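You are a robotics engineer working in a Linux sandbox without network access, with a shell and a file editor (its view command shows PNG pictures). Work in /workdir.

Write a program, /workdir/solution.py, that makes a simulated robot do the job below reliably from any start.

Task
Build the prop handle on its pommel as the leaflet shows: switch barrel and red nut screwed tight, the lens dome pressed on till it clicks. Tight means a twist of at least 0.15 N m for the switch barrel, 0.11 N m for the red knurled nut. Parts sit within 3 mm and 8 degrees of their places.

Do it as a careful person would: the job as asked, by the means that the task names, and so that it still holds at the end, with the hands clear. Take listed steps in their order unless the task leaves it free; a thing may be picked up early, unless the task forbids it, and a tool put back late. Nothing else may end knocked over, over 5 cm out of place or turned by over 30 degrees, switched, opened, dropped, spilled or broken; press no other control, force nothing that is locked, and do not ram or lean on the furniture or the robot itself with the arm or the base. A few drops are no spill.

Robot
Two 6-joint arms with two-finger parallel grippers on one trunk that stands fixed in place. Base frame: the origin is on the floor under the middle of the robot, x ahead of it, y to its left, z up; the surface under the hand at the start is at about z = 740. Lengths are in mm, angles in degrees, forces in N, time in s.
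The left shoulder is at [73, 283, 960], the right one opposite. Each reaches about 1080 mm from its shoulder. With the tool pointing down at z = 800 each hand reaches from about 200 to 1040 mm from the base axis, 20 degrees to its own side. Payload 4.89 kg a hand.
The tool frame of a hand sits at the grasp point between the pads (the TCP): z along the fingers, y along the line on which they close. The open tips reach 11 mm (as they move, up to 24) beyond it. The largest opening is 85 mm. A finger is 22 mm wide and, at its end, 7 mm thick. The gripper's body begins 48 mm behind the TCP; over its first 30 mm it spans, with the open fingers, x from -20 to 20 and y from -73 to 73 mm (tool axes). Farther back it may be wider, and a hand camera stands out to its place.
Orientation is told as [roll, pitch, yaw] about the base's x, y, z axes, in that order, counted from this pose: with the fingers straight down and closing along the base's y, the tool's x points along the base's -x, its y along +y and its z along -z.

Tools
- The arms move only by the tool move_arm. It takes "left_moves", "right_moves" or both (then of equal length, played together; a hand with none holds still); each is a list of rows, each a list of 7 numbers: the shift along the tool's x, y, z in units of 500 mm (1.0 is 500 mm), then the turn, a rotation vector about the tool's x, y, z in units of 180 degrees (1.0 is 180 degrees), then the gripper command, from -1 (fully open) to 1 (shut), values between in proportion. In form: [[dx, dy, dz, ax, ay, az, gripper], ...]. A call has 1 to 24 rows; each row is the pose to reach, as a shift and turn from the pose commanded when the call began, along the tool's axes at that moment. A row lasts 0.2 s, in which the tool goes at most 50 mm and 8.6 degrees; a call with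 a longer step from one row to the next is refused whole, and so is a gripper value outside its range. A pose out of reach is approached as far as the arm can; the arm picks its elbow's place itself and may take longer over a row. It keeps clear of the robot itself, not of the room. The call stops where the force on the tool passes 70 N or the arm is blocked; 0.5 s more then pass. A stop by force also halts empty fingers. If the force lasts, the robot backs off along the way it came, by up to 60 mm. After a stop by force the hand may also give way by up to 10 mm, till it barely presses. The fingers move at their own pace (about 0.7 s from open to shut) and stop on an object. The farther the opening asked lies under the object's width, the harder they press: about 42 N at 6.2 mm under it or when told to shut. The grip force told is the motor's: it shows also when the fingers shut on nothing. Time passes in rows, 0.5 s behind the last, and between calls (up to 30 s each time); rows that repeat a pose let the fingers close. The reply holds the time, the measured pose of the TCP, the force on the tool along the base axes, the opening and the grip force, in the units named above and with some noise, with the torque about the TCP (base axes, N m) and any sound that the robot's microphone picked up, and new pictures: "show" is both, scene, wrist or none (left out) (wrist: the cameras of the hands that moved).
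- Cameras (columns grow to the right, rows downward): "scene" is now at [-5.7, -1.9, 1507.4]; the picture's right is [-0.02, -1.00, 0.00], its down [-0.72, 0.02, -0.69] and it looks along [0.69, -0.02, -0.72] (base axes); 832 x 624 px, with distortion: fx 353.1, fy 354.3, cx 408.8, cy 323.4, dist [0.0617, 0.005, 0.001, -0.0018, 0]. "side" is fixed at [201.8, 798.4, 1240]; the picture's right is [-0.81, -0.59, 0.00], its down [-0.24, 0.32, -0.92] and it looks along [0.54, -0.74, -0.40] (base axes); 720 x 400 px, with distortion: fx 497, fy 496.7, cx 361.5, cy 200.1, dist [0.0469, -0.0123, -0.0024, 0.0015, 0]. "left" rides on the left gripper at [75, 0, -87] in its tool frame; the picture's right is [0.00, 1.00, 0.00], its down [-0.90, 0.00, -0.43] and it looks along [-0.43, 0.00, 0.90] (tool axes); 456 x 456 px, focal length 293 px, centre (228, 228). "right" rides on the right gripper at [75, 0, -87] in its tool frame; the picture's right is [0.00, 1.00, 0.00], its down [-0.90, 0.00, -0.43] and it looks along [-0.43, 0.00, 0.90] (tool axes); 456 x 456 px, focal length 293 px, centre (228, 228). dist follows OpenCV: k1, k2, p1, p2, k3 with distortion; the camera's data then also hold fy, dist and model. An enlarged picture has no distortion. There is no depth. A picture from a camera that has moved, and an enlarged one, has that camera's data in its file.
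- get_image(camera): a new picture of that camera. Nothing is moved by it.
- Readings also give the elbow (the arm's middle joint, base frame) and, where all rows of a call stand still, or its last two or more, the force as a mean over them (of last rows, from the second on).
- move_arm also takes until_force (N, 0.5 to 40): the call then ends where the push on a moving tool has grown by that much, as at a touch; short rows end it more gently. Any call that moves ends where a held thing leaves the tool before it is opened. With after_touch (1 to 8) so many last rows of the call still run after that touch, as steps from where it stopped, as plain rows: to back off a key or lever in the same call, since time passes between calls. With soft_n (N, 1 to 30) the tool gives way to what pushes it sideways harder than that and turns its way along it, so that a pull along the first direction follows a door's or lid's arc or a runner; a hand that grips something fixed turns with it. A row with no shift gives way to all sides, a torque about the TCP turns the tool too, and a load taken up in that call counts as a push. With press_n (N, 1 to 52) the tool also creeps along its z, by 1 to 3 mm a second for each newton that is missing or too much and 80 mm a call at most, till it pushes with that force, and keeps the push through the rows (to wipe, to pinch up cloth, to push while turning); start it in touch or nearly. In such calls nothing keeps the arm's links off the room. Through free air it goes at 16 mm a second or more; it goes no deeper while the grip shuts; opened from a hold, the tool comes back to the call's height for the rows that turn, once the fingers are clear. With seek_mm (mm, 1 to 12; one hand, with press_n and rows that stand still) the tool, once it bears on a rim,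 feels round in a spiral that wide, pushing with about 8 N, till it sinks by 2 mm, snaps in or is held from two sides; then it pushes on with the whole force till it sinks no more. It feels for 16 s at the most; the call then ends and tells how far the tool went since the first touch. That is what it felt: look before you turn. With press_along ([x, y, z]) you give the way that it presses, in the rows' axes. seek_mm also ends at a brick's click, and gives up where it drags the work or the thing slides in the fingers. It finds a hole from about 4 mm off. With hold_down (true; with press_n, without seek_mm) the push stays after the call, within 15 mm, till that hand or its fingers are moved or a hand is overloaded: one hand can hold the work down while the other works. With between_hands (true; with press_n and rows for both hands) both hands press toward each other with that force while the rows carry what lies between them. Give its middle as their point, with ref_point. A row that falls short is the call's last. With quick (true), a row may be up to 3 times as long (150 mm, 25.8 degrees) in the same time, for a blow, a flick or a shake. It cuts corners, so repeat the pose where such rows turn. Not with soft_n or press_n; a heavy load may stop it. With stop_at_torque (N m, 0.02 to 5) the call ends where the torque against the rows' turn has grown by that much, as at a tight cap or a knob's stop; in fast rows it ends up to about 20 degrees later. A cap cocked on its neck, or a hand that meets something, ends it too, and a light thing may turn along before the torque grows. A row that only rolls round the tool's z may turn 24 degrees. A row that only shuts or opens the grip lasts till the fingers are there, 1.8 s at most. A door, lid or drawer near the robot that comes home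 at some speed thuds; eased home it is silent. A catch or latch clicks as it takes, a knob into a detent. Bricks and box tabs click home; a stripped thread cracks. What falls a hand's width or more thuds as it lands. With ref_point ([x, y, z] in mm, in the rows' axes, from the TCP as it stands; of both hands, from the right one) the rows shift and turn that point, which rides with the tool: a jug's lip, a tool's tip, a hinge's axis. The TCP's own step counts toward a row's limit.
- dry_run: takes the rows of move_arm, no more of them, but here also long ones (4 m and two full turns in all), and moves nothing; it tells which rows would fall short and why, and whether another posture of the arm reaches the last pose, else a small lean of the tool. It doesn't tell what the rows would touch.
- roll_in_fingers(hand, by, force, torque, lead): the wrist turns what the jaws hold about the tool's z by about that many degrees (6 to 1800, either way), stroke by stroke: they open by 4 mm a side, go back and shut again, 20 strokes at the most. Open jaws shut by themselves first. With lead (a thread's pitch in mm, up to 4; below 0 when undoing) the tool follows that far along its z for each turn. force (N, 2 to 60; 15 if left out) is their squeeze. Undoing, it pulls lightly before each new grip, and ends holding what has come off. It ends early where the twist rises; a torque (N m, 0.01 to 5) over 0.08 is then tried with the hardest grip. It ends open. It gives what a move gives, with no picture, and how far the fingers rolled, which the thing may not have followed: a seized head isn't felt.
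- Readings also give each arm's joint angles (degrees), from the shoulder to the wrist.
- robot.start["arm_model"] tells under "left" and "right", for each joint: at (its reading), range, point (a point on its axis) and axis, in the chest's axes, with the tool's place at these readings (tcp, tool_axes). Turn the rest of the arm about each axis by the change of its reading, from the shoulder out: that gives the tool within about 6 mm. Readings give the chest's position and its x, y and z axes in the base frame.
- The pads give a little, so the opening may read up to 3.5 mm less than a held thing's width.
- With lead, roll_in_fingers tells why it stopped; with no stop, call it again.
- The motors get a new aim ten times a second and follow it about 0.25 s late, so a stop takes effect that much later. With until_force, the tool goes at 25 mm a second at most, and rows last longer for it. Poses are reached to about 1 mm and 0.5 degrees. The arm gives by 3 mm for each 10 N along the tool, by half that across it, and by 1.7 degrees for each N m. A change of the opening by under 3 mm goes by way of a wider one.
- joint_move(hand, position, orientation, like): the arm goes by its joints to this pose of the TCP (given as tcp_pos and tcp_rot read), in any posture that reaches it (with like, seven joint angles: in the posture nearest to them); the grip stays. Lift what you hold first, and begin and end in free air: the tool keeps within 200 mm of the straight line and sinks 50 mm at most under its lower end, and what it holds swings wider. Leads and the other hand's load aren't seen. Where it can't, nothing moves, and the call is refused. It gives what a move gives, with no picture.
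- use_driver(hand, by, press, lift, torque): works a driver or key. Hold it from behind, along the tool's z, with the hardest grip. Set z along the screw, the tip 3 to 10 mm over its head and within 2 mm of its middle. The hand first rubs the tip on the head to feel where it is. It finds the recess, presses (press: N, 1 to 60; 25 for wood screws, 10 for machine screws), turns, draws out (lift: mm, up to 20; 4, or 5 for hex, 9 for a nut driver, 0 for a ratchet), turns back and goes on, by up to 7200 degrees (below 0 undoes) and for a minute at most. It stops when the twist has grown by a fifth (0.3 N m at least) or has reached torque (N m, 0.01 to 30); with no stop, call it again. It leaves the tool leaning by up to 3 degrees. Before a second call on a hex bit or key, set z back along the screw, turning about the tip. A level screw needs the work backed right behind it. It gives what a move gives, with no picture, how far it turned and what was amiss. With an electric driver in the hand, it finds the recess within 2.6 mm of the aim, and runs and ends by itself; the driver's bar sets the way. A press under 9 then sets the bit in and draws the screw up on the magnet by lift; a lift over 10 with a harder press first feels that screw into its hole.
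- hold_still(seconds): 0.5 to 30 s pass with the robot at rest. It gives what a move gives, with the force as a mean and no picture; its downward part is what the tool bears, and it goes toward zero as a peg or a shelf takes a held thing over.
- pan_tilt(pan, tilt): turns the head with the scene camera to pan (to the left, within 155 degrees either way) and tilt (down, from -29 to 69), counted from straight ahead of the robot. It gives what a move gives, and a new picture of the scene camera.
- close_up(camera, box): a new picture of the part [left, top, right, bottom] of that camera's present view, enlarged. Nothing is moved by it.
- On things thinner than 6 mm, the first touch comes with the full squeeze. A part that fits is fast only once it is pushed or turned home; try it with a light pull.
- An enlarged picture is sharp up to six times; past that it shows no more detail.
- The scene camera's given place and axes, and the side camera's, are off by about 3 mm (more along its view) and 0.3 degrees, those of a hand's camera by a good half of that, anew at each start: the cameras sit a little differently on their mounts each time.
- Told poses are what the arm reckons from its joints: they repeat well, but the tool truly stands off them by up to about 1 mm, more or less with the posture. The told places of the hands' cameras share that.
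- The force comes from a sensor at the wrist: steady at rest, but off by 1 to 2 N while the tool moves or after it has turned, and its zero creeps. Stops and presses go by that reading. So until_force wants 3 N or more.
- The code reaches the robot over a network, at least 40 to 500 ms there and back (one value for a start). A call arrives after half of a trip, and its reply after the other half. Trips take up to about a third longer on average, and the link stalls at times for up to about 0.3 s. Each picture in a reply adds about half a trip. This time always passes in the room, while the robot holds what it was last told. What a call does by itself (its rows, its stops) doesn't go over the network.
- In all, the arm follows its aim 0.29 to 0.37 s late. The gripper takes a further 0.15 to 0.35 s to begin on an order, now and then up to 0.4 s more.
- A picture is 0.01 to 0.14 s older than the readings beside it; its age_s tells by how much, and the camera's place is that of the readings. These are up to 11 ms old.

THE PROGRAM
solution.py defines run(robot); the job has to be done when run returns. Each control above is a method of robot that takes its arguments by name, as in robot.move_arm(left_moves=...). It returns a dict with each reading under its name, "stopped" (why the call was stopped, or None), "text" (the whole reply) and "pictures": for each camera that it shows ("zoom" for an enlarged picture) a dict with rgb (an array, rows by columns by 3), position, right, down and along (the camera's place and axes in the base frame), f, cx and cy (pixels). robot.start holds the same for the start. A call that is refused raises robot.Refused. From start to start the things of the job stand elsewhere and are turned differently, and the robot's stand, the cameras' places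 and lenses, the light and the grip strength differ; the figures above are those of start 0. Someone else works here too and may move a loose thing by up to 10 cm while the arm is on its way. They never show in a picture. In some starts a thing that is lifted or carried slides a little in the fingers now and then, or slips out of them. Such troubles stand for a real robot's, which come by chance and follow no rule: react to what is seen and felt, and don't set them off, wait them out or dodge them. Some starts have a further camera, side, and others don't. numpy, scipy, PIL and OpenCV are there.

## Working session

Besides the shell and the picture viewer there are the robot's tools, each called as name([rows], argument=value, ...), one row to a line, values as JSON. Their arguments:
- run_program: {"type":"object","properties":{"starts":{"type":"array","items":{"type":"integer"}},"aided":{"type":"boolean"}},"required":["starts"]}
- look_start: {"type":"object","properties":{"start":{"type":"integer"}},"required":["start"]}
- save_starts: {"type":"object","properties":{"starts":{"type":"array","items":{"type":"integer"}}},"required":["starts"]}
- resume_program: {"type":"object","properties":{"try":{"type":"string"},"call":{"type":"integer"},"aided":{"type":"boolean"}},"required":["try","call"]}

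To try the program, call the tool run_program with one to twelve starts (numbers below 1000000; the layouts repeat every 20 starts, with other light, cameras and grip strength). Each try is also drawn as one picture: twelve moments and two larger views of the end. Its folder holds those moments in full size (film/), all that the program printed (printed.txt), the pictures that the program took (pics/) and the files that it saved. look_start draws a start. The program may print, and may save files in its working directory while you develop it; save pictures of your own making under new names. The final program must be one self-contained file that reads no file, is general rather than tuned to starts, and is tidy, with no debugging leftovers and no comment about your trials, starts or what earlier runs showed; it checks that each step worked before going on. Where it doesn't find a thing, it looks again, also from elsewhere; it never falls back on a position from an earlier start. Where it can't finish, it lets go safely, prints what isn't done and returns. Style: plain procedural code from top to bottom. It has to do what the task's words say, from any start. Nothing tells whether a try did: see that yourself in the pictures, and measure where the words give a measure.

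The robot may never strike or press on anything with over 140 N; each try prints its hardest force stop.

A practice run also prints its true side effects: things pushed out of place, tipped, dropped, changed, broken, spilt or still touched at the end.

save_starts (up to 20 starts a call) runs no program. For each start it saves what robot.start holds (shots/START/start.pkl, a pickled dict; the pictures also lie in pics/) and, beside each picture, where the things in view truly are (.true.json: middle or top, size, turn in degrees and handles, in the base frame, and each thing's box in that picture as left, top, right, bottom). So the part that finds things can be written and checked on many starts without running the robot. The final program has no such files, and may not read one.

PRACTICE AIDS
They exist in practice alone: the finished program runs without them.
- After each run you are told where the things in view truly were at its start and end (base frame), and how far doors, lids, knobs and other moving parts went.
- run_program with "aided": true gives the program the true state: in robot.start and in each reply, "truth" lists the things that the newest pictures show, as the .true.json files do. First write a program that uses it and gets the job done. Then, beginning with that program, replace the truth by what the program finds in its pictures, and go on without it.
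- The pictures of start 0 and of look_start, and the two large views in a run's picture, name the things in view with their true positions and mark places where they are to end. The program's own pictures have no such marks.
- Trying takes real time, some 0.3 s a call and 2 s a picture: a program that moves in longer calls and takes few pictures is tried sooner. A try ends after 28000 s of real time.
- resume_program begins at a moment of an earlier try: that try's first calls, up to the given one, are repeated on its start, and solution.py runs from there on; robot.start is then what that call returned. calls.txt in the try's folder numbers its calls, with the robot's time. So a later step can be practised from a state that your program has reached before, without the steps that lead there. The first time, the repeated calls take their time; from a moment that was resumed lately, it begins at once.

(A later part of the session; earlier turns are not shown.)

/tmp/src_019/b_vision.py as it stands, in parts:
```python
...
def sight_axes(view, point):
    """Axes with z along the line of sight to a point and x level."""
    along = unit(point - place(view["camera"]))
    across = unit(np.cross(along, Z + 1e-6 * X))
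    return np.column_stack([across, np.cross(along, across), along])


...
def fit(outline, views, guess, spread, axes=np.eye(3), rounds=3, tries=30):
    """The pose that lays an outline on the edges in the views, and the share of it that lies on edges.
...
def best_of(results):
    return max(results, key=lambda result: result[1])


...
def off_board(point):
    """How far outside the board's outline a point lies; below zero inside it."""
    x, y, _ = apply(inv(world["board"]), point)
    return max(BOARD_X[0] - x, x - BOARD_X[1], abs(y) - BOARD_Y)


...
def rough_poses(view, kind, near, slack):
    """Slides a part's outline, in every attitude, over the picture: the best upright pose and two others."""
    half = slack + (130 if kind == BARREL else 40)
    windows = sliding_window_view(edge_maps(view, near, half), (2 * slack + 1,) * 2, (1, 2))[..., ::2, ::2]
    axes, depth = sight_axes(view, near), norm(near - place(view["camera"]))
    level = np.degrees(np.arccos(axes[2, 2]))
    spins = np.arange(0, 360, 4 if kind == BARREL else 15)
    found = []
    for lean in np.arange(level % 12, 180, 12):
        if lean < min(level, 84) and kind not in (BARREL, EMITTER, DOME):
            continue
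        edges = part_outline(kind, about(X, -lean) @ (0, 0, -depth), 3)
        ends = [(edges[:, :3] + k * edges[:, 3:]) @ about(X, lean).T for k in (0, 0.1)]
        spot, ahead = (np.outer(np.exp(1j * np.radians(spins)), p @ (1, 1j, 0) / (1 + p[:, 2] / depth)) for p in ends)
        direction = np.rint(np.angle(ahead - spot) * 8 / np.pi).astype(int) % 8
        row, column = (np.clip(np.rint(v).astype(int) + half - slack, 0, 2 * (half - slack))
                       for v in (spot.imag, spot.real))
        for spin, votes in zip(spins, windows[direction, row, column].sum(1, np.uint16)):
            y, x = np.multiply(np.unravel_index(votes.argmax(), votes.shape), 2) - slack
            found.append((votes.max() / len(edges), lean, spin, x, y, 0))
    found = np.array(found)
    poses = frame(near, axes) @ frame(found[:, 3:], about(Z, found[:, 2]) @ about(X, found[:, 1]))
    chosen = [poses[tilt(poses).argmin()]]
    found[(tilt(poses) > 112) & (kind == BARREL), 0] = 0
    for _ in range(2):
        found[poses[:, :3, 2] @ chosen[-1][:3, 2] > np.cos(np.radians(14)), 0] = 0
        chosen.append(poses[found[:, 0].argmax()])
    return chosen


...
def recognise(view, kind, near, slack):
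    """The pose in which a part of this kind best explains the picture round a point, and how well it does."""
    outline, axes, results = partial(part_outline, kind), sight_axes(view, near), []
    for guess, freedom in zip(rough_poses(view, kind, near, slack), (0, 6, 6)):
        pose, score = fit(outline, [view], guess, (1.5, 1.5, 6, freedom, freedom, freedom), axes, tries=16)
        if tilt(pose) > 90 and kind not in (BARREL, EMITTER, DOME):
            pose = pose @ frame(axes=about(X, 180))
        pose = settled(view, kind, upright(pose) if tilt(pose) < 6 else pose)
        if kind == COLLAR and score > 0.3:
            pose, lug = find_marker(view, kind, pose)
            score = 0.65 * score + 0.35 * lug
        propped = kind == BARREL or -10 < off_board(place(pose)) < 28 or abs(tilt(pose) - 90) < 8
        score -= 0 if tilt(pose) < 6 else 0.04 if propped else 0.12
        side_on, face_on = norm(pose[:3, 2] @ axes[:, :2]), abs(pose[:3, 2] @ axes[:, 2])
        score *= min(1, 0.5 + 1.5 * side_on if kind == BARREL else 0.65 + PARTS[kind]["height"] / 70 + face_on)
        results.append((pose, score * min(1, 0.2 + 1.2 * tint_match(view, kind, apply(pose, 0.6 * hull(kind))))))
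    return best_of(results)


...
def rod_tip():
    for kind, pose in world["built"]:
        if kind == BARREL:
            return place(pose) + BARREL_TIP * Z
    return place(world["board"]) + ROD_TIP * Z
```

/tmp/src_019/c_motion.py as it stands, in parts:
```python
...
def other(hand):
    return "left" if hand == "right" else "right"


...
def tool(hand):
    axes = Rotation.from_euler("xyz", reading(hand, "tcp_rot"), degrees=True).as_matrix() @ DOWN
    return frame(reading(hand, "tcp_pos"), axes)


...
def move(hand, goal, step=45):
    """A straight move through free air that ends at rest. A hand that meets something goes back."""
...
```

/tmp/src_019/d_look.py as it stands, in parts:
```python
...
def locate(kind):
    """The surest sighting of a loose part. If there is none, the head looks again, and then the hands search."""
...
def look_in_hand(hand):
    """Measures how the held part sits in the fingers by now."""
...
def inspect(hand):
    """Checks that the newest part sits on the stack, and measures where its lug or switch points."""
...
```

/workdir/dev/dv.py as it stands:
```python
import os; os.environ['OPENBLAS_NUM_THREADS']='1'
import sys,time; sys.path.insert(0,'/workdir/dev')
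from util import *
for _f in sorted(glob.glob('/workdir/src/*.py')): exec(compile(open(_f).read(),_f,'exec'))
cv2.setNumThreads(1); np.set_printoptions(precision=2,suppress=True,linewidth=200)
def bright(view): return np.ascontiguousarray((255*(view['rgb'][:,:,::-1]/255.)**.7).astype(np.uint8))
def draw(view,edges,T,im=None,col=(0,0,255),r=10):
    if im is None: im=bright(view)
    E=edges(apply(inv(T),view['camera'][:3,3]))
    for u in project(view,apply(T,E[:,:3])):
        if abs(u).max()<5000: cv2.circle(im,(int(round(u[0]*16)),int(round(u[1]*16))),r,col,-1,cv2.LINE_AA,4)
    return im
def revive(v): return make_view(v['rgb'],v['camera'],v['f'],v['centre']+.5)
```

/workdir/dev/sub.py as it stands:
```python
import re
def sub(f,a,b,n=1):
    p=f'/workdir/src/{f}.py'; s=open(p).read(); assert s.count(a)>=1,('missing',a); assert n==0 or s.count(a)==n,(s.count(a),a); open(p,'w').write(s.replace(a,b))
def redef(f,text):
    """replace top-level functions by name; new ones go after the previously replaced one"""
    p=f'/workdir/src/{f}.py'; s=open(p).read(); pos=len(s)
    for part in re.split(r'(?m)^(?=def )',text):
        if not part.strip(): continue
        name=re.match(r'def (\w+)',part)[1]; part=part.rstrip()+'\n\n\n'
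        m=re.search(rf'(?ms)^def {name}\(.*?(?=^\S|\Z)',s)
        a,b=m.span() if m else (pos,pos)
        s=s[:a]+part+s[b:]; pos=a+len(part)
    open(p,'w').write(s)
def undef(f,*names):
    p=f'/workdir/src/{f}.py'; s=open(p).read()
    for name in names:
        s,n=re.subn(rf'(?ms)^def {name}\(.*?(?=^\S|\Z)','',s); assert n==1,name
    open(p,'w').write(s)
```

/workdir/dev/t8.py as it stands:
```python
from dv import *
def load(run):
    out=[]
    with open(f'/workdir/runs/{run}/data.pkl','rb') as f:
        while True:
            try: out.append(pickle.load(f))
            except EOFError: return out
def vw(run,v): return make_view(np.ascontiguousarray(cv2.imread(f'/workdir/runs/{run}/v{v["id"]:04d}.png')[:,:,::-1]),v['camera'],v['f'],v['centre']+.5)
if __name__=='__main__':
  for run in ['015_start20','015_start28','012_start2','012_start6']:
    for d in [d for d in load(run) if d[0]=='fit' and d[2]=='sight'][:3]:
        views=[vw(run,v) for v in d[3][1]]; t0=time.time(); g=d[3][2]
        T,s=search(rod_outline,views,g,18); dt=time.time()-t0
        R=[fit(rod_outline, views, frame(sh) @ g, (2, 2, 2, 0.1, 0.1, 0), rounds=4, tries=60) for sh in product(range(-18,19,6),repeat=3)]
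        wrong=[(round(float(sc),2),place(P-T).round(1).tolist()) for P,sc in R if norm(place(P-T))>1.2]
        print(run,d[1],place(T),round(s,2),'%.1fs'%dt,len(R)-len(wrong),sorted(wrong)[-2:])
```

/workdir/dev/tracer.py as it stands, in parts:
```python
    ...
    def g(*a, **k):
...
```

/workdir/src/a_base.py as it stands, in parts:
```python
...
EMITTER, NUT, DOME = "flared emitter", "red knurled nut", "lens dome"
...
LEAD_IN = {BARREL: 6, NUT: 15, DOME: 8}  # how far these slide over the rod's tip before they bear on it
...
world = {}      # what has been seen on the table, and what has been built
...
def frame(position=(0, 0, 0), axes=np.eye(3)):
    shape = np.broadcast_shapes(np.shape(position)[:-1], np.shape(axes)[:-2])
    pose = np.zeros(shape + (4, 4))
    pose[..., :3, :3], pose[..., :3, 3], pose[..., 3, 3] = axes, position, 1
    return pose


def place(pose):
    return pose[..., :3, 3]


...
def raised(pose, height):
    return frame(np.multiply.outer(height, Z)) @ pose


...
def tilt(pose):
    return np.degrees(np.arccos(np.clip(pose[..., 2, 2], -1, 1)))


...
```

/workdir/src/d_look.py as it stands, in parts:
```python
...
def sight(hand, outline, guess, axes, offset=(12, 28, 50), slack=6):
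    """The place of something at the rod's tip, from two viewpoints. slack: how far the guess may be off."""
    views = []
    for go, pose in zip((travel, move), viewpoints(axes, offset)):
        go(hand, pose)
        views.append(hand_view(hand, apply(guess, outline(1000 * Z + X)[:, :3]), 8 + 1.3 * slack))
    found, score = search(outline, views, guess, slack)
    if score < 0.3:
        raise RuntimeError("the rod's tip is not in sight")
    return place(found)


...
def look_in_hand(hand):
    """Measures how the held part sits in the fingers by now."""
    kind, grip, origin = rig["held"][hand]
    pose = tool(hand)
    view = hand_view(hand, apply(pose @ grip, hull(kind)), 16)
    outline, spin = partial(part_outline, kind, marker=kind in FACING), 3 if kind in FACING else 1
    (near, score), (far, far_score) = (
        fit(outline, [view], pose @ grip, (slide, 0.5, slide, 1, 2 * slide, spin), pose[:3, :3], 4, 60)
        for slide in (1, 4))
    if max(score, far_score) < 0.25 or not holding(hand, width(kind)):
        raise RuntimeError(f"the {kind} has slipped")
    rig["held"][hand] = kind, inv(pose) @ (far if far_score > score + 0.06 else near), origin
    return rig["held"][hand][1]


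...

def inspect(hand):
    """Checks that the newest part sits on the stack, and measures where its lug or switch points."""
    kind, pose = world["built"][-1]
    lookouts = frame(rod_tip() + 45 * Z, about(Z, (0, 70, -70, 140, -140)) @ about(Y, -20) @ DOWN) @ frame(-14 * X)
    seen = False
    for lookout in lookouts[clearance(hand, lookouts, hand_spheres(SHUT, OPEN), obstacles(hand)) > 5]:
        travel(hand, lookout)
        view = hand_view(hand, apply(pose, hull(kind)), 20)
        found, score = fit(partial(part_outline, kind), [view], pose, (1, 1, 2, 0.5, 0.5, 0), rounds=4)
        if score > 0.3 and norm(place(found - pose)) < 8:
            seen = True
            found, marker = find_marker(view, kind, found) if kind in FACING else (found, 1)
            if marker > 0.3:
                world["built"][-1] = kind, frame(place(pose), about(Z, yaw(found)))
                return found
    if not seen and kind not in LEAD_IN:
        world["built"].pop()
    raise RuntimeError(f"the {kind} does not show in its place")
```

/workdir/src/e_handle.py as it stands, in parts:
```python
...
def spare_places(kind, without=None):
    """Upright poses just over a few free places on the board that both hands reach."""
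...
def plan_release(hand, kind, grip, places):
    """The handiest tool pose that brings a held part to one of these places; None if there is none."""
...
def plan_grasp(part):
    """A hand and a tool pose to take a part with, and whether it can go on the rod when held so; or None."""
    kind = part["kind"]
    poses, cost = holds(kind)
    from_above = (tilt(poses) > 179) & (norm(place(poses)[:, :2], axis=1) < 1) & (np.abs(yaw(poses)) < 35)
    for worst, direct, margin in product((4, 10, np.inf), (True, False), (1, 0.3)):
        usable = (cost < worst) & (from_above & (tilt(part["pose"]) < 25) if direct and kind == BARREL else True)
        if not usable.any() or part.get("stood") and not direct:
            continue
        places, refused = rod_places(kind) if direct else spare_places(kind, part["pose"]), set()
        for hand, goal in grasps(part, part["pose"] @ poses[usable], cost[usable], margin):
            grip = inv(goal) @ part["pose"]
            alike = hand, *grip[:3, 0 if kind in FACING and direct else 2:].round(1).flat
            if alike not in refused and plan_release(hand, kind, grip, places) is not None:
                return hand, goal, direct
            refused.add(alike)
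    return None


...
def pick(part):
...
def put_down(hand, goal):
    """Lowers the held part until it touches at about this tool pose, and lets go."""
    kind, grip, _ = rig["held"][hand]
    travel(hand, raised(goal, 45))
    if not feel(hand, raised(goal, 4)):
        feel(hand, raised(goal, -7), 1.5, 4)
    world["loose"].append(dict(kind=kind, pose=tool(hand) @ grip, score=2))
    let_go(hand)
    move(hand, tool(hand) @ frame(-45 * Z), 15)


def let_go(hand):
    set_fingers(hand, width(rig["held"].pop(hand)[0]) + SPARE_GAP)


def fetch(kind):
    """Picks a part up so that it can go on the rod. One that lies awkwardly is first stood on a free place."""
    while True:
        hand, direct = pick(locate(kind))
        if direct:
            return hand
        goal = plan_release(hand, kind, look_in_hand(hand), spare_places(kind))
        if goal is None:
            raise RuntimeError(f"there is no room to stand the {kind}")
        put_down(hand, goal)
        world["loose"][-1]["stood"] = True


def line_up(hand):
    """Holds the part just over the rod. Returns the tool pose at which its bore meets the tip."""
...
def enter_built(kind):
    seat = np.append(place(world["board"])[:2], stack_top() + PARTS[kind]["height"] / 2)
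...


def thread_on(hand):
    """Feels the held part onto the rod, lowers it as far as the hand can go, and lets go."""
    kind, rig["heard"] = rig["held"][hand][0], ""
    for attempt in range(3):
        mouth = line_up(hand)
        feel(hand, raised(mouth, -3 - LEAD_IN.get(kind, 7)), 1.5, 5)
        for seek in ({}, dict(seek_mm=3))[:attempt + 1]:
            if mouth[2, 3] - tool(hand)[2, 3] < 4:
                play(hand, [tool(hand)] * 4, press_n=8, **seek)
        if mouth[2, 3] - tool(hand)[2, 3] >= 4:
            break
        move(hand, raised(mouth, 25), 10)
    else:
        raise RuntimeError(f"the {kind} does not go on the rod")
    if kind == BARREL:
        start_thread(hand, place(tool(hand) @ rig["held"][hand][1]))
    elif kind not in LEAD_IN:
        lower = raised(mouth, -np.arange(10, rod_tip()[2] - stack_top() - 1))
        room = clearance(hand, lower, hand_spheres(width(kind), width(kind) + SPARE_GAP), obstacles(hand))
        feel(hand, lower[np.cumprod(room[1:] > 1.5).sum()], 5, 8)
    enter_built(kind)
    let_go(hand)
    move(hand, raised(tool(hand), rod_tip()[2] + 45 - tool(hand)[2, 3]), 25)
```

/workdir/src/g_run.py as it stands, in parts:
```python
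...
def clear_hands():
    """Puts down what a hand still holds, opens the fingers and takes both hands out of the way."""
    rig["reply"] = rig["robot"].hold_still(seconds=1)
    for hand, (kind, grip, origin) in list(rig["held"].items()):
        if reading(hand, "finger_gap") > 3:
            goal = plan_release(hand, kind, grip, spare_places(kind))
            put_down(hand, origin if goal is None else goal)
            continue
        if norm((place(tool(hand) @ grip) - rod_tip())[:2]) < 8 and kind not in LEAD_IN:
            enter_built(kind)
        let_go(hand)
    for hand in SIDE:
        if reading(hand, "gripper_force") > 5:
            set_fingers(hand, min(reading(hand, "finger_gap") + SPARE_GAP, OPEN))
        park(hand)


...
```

View /tmp/m.png

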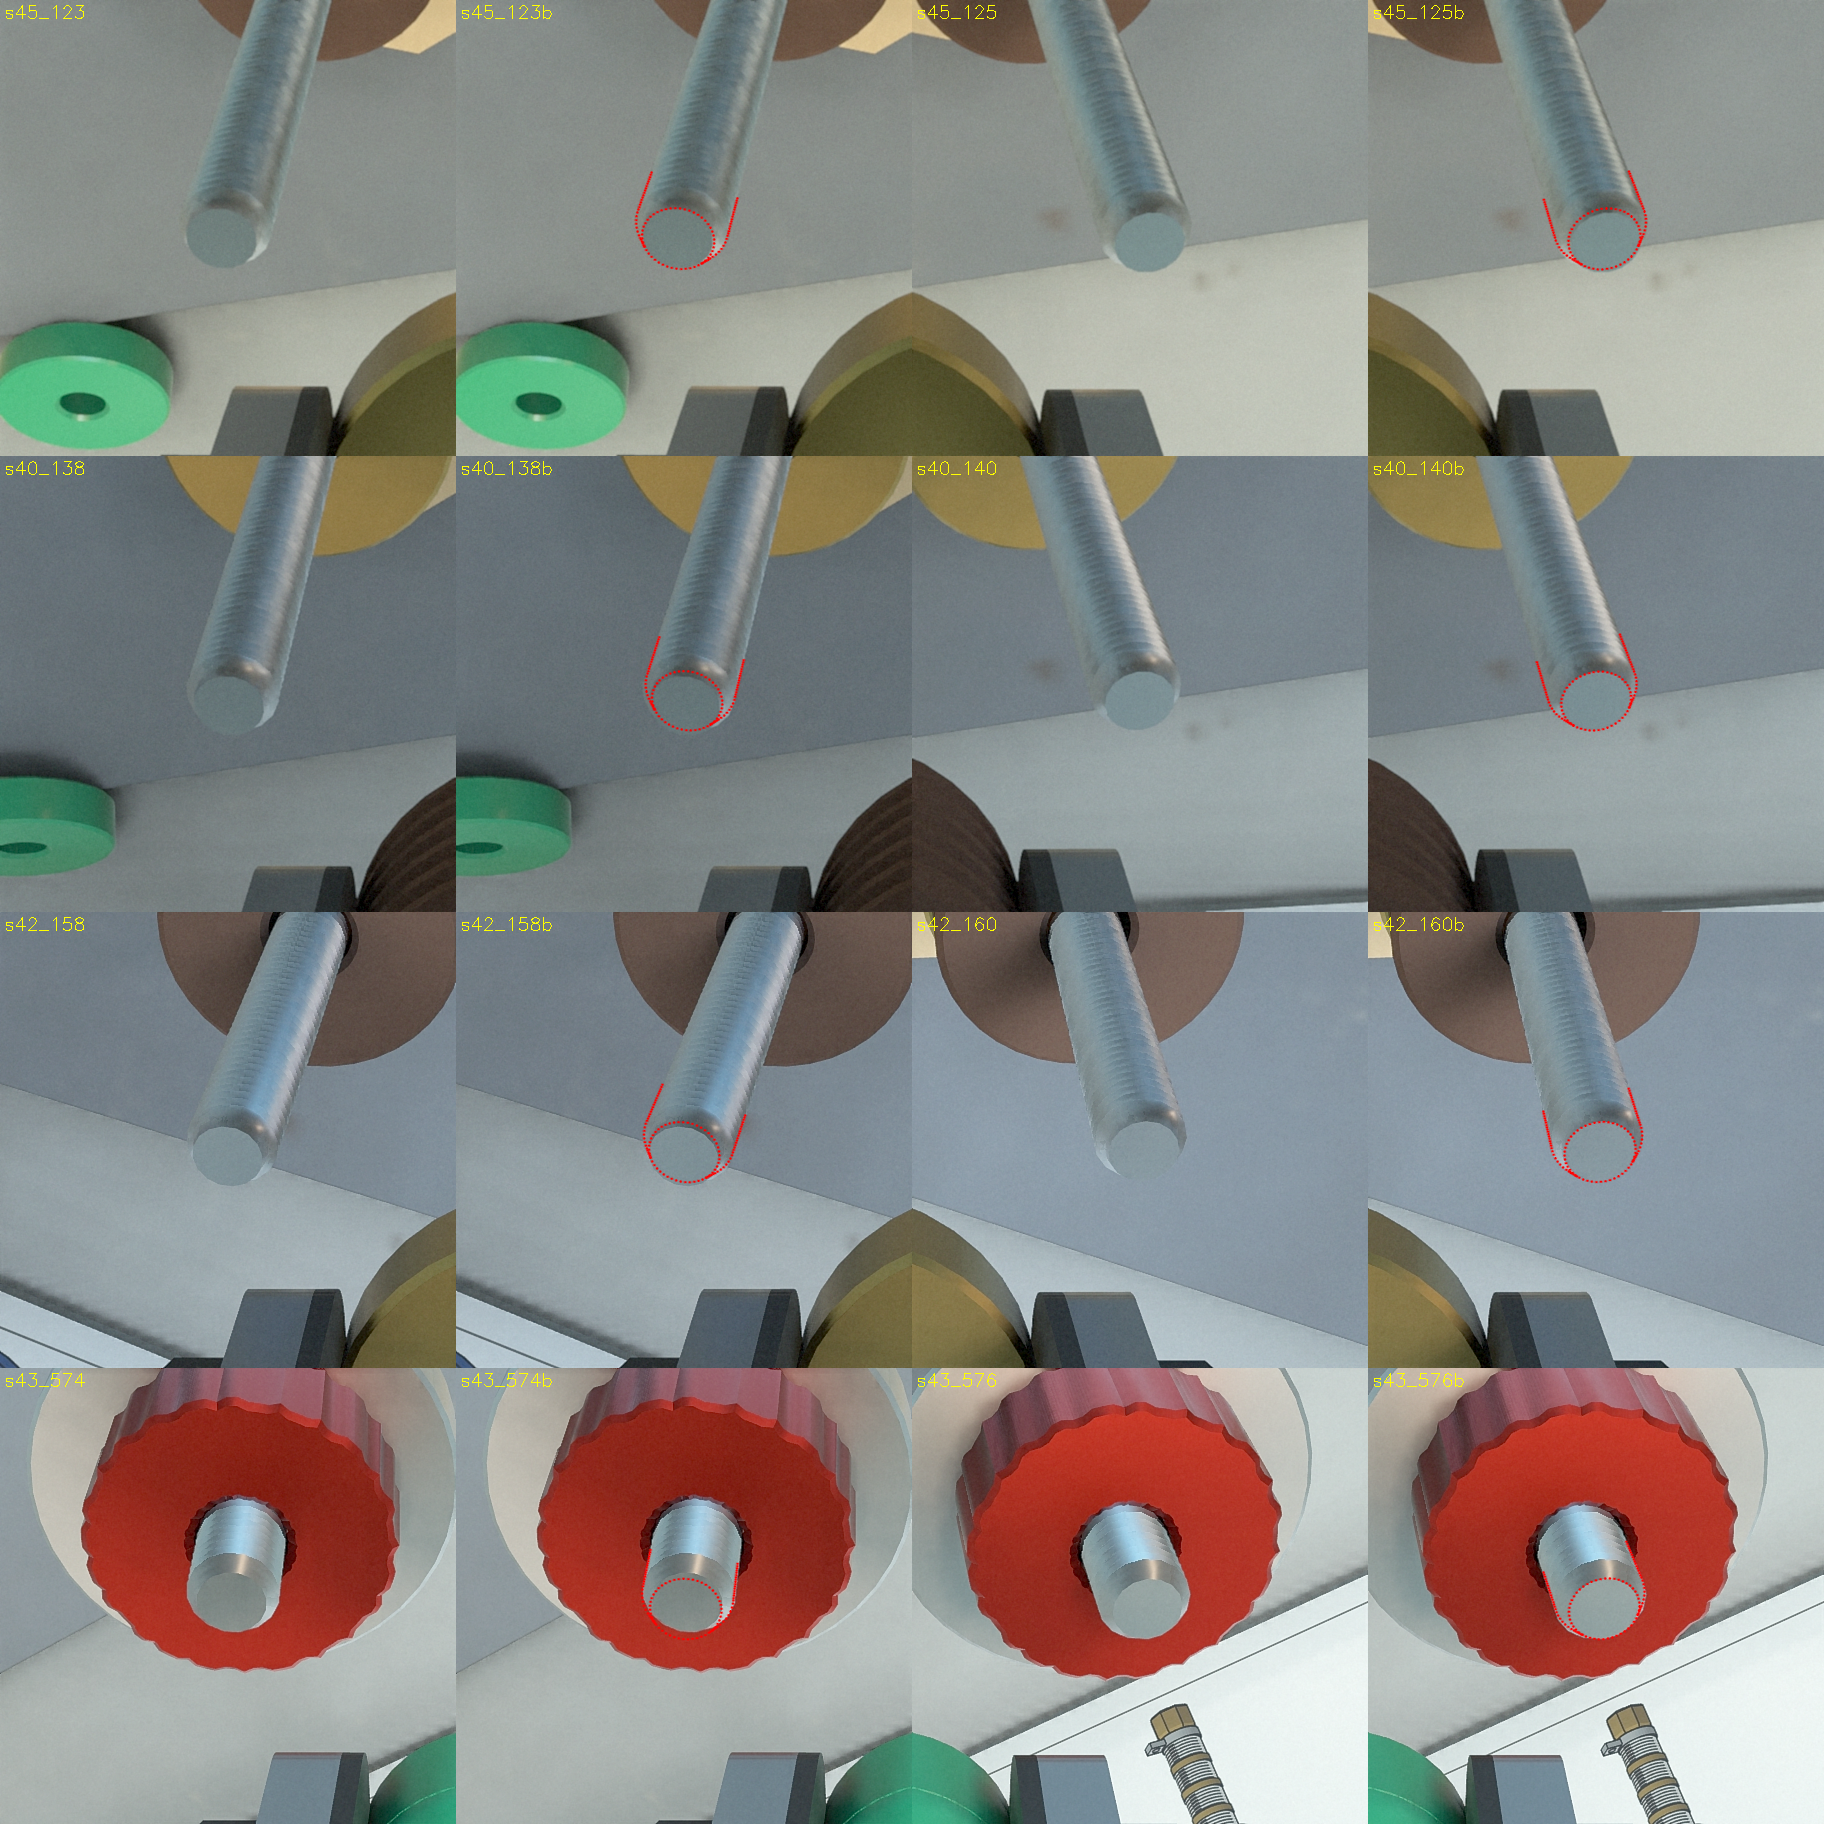

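```bash
cd /workdir/dev && python - <<'E'
from sub import *
redef('b_vision','''
def search(outline, views, guess, slack):
    """Fits an upright outline from guesses farther and farther out, until one fits well."""
    results = []
    for shift in sorted(product(range(-slack, slack + 1, 6), repeat=3), key=norm):
        rough, score = fit(outline, views, frame(shift) @ guess, (2, 2, 2, 0.1, 0.1, 0), rounds=4, tries=60)
        results.append(triangulate(outline, views, rough) if score > 0.2 else (rough, score))
        if results[-1][1] > 0.5:
            break
    return best_of(results)

def triangulate(outline, views, rough):
    """Fits an outline in each view by itself, and finds where the lines of sight pass nearest to each other."""
    across, offsets, scores = [], [], []
    for view in views:
        axes = sight_axes(view, place(rough))
        pose, score = fit(outline, [view], rough, (0.7, 0.7, 1, 0, 0, 0), axes)
        across += [*axes.T[:2]]
        offsets += [*axes.T[:2] @ place(pose)]
        scores.append(score)
    return frame(np.linalg.lstsq(across, offsets, rcond=None)[0]), min(scores)
''')
E
cat > t15.py <<'E'
from t8 import *
for run in sys.argv[1:]:
    out=[]
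    for d in [d for d in load(run) if d[0]=='search'][:26]:
        views=[vw(run,v) for v in d[3][1]]; g=d[3][2]; t0=time.time()
        z=g[2,3]; 
        R=[search(o,views,g,d[3][3]) for o in ([rod_outline] if z<950 else [partial(part_outline,NUT)] if z<993 else [rod_outline])]
        if R[0][1]<.35: R.append(search(partial(part_outline,DOME),views,g,6))
        T,s=best_of(R)
        out.append([d[1],d[5][1],s,*place(d[5][0]-g),*place(T-g),time.time()-t0])
    out=np.array(out); print(run); print(out[:11]); print('min',out[:,1:3].min(0),'sd',out[1:10,3:9].std(0))
E
python t15.py 019_start{40,42,43,45}
```

```text
019_start40
[[ 14.     0.54   0.48   2.45   0.07  -3.7    2.46   0.08  -3.75  12.01]
 [ 33.     0.59   0.57   0.48   0.3   -1.07   0.5    0.28  -1.1    0.06]
 [ 53.     0.48   0.49   0.39  -0.35   0.03   0.35  -0.34   0.1    1.11]
 [ 75.     0.38   0.5    0.67  -0.15  -0.21   0.67  -0.1   -0.38   1.05]
 [ 97.     0.49   0.5    1.    -0.4   -1.44   1.02  -0.41  -1.47   0.06]
 [119.     0.49   0.52   0.98  -0.39  -1.23   0.88  -0.34  -1.05   0.06]
 [140.     0.38   0.52   1.55  -0.33  -1.97   1.51  -0.42  -1.51   0.06]
 [163.     0.39   0.5    0.47  -0.77  -0.35   0.02  -0.47   0.71   0.23]
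 [184.     0.4    0.54   1.24  -0.13  -1.33   1.35  -0.04  -1.74   0.06]
 [206.     0.72   0.68   0.69   0.35  -0.98   0.68   0.34  -0.97   0.05]
 [231.     0.8    0.81   0.13  -0.34  -0.14   0.14  -0.35  -0.16   0.06]]
min [0.38 0.48] sd [0.37 0.33 0.61 0.45 0.29 0.76]
019_start42
[[ 14.     0.5    0.41   2.27  -2.9   -7.21   2.3   -2.9   -7.29  11.4 ]
 [ 31.     0.6    0.52  -0.39  -0.52  -0.87  -0.37  -0.51  -0.77   0.08]
 [ 53.     0.68   0.61   0.12   0.35  -0.95   0.12   0.35  -0.94   0.09]
 [ 76.     0.52   0.54  -0.16  -0.06  -0.03  -0.16  -0.05  -0.03   0.08]
 [ 97.     0.51   0.46  -0.08  -0.15  -0.14   0.04  -0.25  -0.26   1.32]
 [118.     0.6    0.57   0.1   -0.13  -0.29   0.1   -0.13  -0.28   0.06]
 [139.     0.5    0.57  -0.03  -0.08  -0.02   0.07  -0.13  -0.22   0.06]
 [160.     0.39   0.53   0.29   0.14  -0.89   0.34   0.12  -0.62   0.08]
 [181.     0.53   0.48   0.05  -0.29  -0.26   0.11  -0.32  -0.32   1.43]
 [203.     0.71   0.75   0.48  -0.31  -0.84   0.54  -0.3   -0.93   0.06]
 [229.     0.66   0.8   -0.22   0.4   -0.27  -0.24   0.41  -0.36   0.06]]
min [0.39 0.41] sd [0.24 0.24 0.38 0.25 0.24 0.32]
019_start43
[[ 14.     0.57   0.62  -7.72   1.9    2.02  -7.69   2.     1.58   0.08]
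 [ 33.     0.54   0.61  -0.61  -0.1    0.23  -0.61  -0.06   0.09   0.06]
 [ 64.     0.62   0.57  -0.73  -0.25   0.02  -0.73  -0.23  -0.03   0.06]
 [ 86.     0.73   0.69   0.53  -0.27  -1.63   0.56  -0.26  -1.67   0.08]
 [108.     0.69   0.68   0.73  -0.1   -2.02   0.73  -0.12  -2.     0.1 ]
 [121.     0.69   0.63   0.35  -0.25  -1.37   0.36  -0.26  -1.39   0.07]
 [144.     0.72   0.78  -0.23  -0.11  -0.04  -0.24  -0.13   0.01   0.06]
 [166.     0.68   0.69   0.02  -0.14  -0.73   0.03  -0.14  -0.74   0.06]
 [186.     0.53   0.78  -0.    -0.53  -0.87   0.01  -0.6   -0.42   0.06]
 [207.     0.67   0.65  -0.3   -0.32  -0.16  -0.31  -0.32  -0.14   0.09]
 [229.     0.74   0.76   0.02   0.37  -0.2    0.03   0.39  -0.25   0.09]]
min [0.4 0.5] sd [0.47 0.13 0.76 0.48 0.15 0.75]
019_start45
[[ 14.     0.63   0.6   -6.29  -4.32   2.74  -6.33  -4.31   2.77   0.08]
 [ 31.     0.51   0.51  -1.12  -0.08   0.45  -1.11  -0.07   0.5    0.09]
 [ 62.     0.41   0.41  -0.49  -0.17   0.39  -0.35  -0.16   0.4    1.41]
 [ 84.     0.62   0.68  -0.16   0.18   0.    -0.07   0.21  -0.11   0.09]
 [105.     0.46   0.46  -0.38  -0.44   0.11  -0.41  -0.41   0.13   1.52]
 [125.     0.38   0.45  -1.04  -0.06   1.13  -1.08   0.01   1.48   1.25]
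 [147.     0.51   0.45  -0.22  -0.08   0.01  -0.25  -0.07   0.08   1.1 ]
 [168.     0.53   0.48  -0.04  -0.25  -0.36  -0.05  -0.24  -0.31   1.25]
 [189.     0.48   0.45  -0.81   0.1    1.21  -0.88   0.12   1.33   1.16]
 [211.     0.65   0.68   0.28   0.32  -0.42   0.38   0.42  -0.68   0.06]
 [234.     0.63   0.7   -0.72   0.1    0.92  -0.89   0.12   1.57   0.06]]
min [0.38 0.41] sd [0.45 0.22 0.55 0.48 0.23 0.67]
```

```bash
cd /workdir/dev && cp /tmp/src_019/b_vision.py ../src/b_vision.py && python - <<'E'
from sub import *
sub('d_look','''    if score < 0.3:
        raise RuntimeError("the rod's tip''','''    if score < 0.27:
        raise RuntimeError("the rod's tip''')
sub('b_vision','''the best upright pose and two others."""''','''the best upright pose and some others.

    The dome looks much alike from all sides, so it gets poses all round.
    """''')
sub('b_vision','''    for _ in range(2):
        found[poses[:, :3, 2] @ chosen[-1][:3, 2] > np.cos(np.radians(14)), 0] = 0
''','''    count, apart = (26, 30) if kind == DOME else (2, 14)
    for _ in range(count):
        found[poses[:, :3, 2] @ chosen[-1][:3, 2] > np.cos(np.radians(apart)), 0] = 0
''')
sub('b_vision','''    for guess, freedom in zip(rough_poses(view, kind, near, slack), (0, 6, 6)):
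        pose, score = fit(outline, [view], guess, (1.5, 1.5, 6, freedom, freedom, freedom), axes, tries=16)
''','''    for guess in rough_poses(view, kind, near, slack):
        freedom = 0 if not results else 10 if kind == DOME else 6
        pose, score = fit(outline, [view], guess, (1.5, 1.5, 6, freedom, freedom, freedom), axes, tries=16)
''')
sub('e_handle','''    for worst, direct, margin in product((4, 10, np.inf), (True, False), (1, 0.3)):
''','''    doubtful = kind == DOME and (tilt(part["pose"]) > 6 or abs(off_board(place(part["pose"]))) < 14)
    ways = [False] if doubtful else [True] if part.get("stood") else [True, False]
    for worst, direct, margin in product((4, 10, np.inf), ways, (1, 0.3)):
''')
sub('e_handle','''        if not usable.any() or part.get("stood") and not direct:''','''        if not usable.any():''')
redef('e_handle','''
def fetch(kind):
    """Picks a part up so that it can go on the rod. One that lies awkwardly is first stood on a free place."""
    for _ in range(4):
        hand, direct = pick(locate(kind))
        if direct:
            return hand
        goal = plan_release(hand, kind, look_in_hand(hand), spare_places(kind))
        if goal is None:
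            break
        put_down(hand, goal)
        world["loose"][-1]["stood"] = True
    raise RuntimeError(f"the {kind} cannot be stood upright")
''')
sub('d_look','if max(score, far_score) < 0.25 or','if max(score, far_score) < (0.42 if kind == DOME else 0.28) or')
sub('d_look','''def inspect(hand):''','''def inspect(hand, dropped=False):''')
sub('d_look','''    seen = False
''','''    seen, slack = False, 4 if dropped else 2
''')
sub('d_look','''(1, 1, 2, 0.5, 0.5, 0), rounds=4)
        if score > 0.3 and norm(place(found - pose)) < 8:''','''(1, 1, slack, 0.5, 0.5, 0), rounds=4)
        if score > 0.3 and norm(place(found - pose)) < 4 * slack:''')
sub('d_look','if not seen and kind not in LEAD_IN:','if not seen and (dropped or kind not in LEAD_IN):')
sub('g_run','''        if norm((place(tool(hand) @ grip) - rod_tip())[:2]) < 8 and kind not in LEAD_IN:
            enter_built(kind)
        let_go(hand)
''','''        let_go(hand)
        if norm((place(tool(hand) @ grip) - rod_tip())[:2]) < 8:
            enter_built(kind)
            rise_clear(hand)
            inspect(hand, dropped=True)
''')
sub('e_handle','''    move(hand, raised(tool(hand), rod_tip()[2] + 45 - tool(hand)[2, 3]), 25)
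''','''    rise_clear(hand)


def rise_clear(hand):
    move(hand, raised(tool(hand), rod_tip()[2] + 45 - tool(hand)[2, 3]), 25)
''')
E
cat > t14.py <<'E'
from t8 import *
runs=sorted(os.path.basename(os.path.dirname(f)) for f in glob.glob('/workdir/runs/*/data.pkl'))
for run in runs:
  try: D=load(run)
  except Exception as e: continue
  seen=set()
  for d in D:
    if d[0]=='view': w=d[3]
    if d[0]=='recognise' and d[3][1]==DOME and d[3][3]==10 and d[1] not in seen:
        seen.add(d[1]); view=vw(run,d[3][0]); world.update(w); near=d[3][2]; old=d[5]; t0=time.time()
        b=best_of(recognise(view,DOME,near,s) for s in (10,30))
        print(run,d[1],'old t%.0f %.2f'%(tilt(old[0]),old[1]),'new t%.0f %.2f'%(tilt(b[0]),b[1]),place(b[0]),b[0][:3,2],round(off_board(place(b[0]))),'%.1fs'%(time.time()-t0))
E
python t14.py
```

```text
012_start6 1138 old t0 0.78 new t0 0.78 [462.42 122.77 758.81] [0. 0. 1.] -5 0.7s
016_start24 626 old t0 0.78 new t0 0.85 [ 594.1  -149.38  759.01] [0. 0. 1.] -85 0.8s
016_start27 586 old t0 0.58 new t0 0.58 [864.21 -75.72 748.91] [0. 0. 1.] 27 0.7s
016_start27 591 old t0 0.77 new t0 0.80 [861.86 -73.17 748.91] [0. 0. 1.] 25 0.8s
017_start3 77 old t0 0.81 new t0 0.81 [ 725.19 -411.37  760.28] [0. 0. 1.] -1 0.8s
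017_start3 79 old t0 0.81 new t0 0.81 [ 724.95 -411.34  760.28] [0. 0. 1.] -1 0.9s
017_start5 75 old t0 0.80 new t0 0.82 [ 727.69 -331.3   760.  ] [0. 0. 1.] -6 0.7s
017_start5 77 old t0 0.80 new t0 0.80 [ 727.77 -331.01  760.  ] [0. 0. 1.] -6 0.8s
018_start3 72 old t0 0.80 new t0 0.80 [ 725.47 -411.7   759.95] [0. 0. 1.] 0 0.8s
018_start3 74 old t0 0.78 new t0 0.78 [ 725.12 -411.51  759.95] [0. 0. 1.] -1 0.8s
018_start5 73 old t0 0.80 new t0 0.80 [ 727.85 -331.24  760.  ] [0. 0. 1.] -6 0.7s
018_start5 75 old t0 0.76 new t0 0.76 [ 727.95 -331.07  760.  ] [0. 0. 1.] -6 1.0s
019_start40 475 old t0 0.87 new t0 0.88 [ 849.02 -154.63  759.82] [0. 0. 1.] -37 1.2s
019_start41 483 old t0 0.80 new t0 0.77 [655.43   5.51 758.35] [0. 0. 1.] -132 1.2s
019_start42 515 old t68 0.49 new t35 0.55 [ 724.51 -424.91  753.1 ] [ 0.04 -0.58  0.82] 13 1.2s
019_start42 569 old t64 0.54 new t66 0.51 [ 720.26 -421.26  753.11] [-0.7   0.59  0.41] 9 1.2s
019_start42 608 old t67 0.50 new t43 0.51 [ 718.68 -421.96  753.42] [ 0.   -0.68  0.74] 10 1.2s
019_start42 660 old t51 0.54 new t41 0.68 [ 719.49 -423.11  753.43] [ 0.04 -0.66  0.75] 11 1.2s
019_start42 700 old t52 0.52 new t48 0.66 [ 715.11 -421.92  753.49] [-0.08 -0.74  0.67] 10 1.2s
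019_start42 753 old t24 0.60 new t50 0.65 [ 714.67 -422.25  753.48] [-0.05 -0.77  0.64] 10 1.2s
019_start42 755 old t46 0.62 new t48 0.69 [ 714.89 -422.45  753.5 ] [-0.09 -0.73  0.67] 10 1.2s
019_start42 757 old t20 0.62 new t49 0.64 [ 714.43 -422.67  753.62] [-0.05 -0.75  0.66] 10 1.1s
019_start42 759 old t43 0.61 new t49 0.69 [ 714.52 -422.26  753.51] [-0.09 -0.75  0.66] 10 1.2s
019_start43 565 old t0 0.79 new t0 0.83 [ 724.46 -411.    760.09] [0. 0. 1.] -1 1.2s
019_start43 567 old t0 0.80 new t59 0.83 [ 724.38 -410.95  757.84] [-0.19  0.84  0.51] -1 1.2s
019_start45 477 old t0 0.83 new t0 0.87 [ 730.08 -332.55  758.67] [0. 0. 1.] -7 1.2s
019_start45 479 old t0 0.77 new t0 0.77 [ 729.06 -331.76  758.67] [0. 0. 1.] -8 1.2s
019_start49 499 old t0 0.77 new t0 0.79 [ 732.17 -219.38  759.01] [0. 0. 1.] -4 0.7s
019_start49 501 old t0 0.79 new t0 0.79 [ 732.54 -219.31  759.01] [0. 0. 1.] -4 0.7s
```

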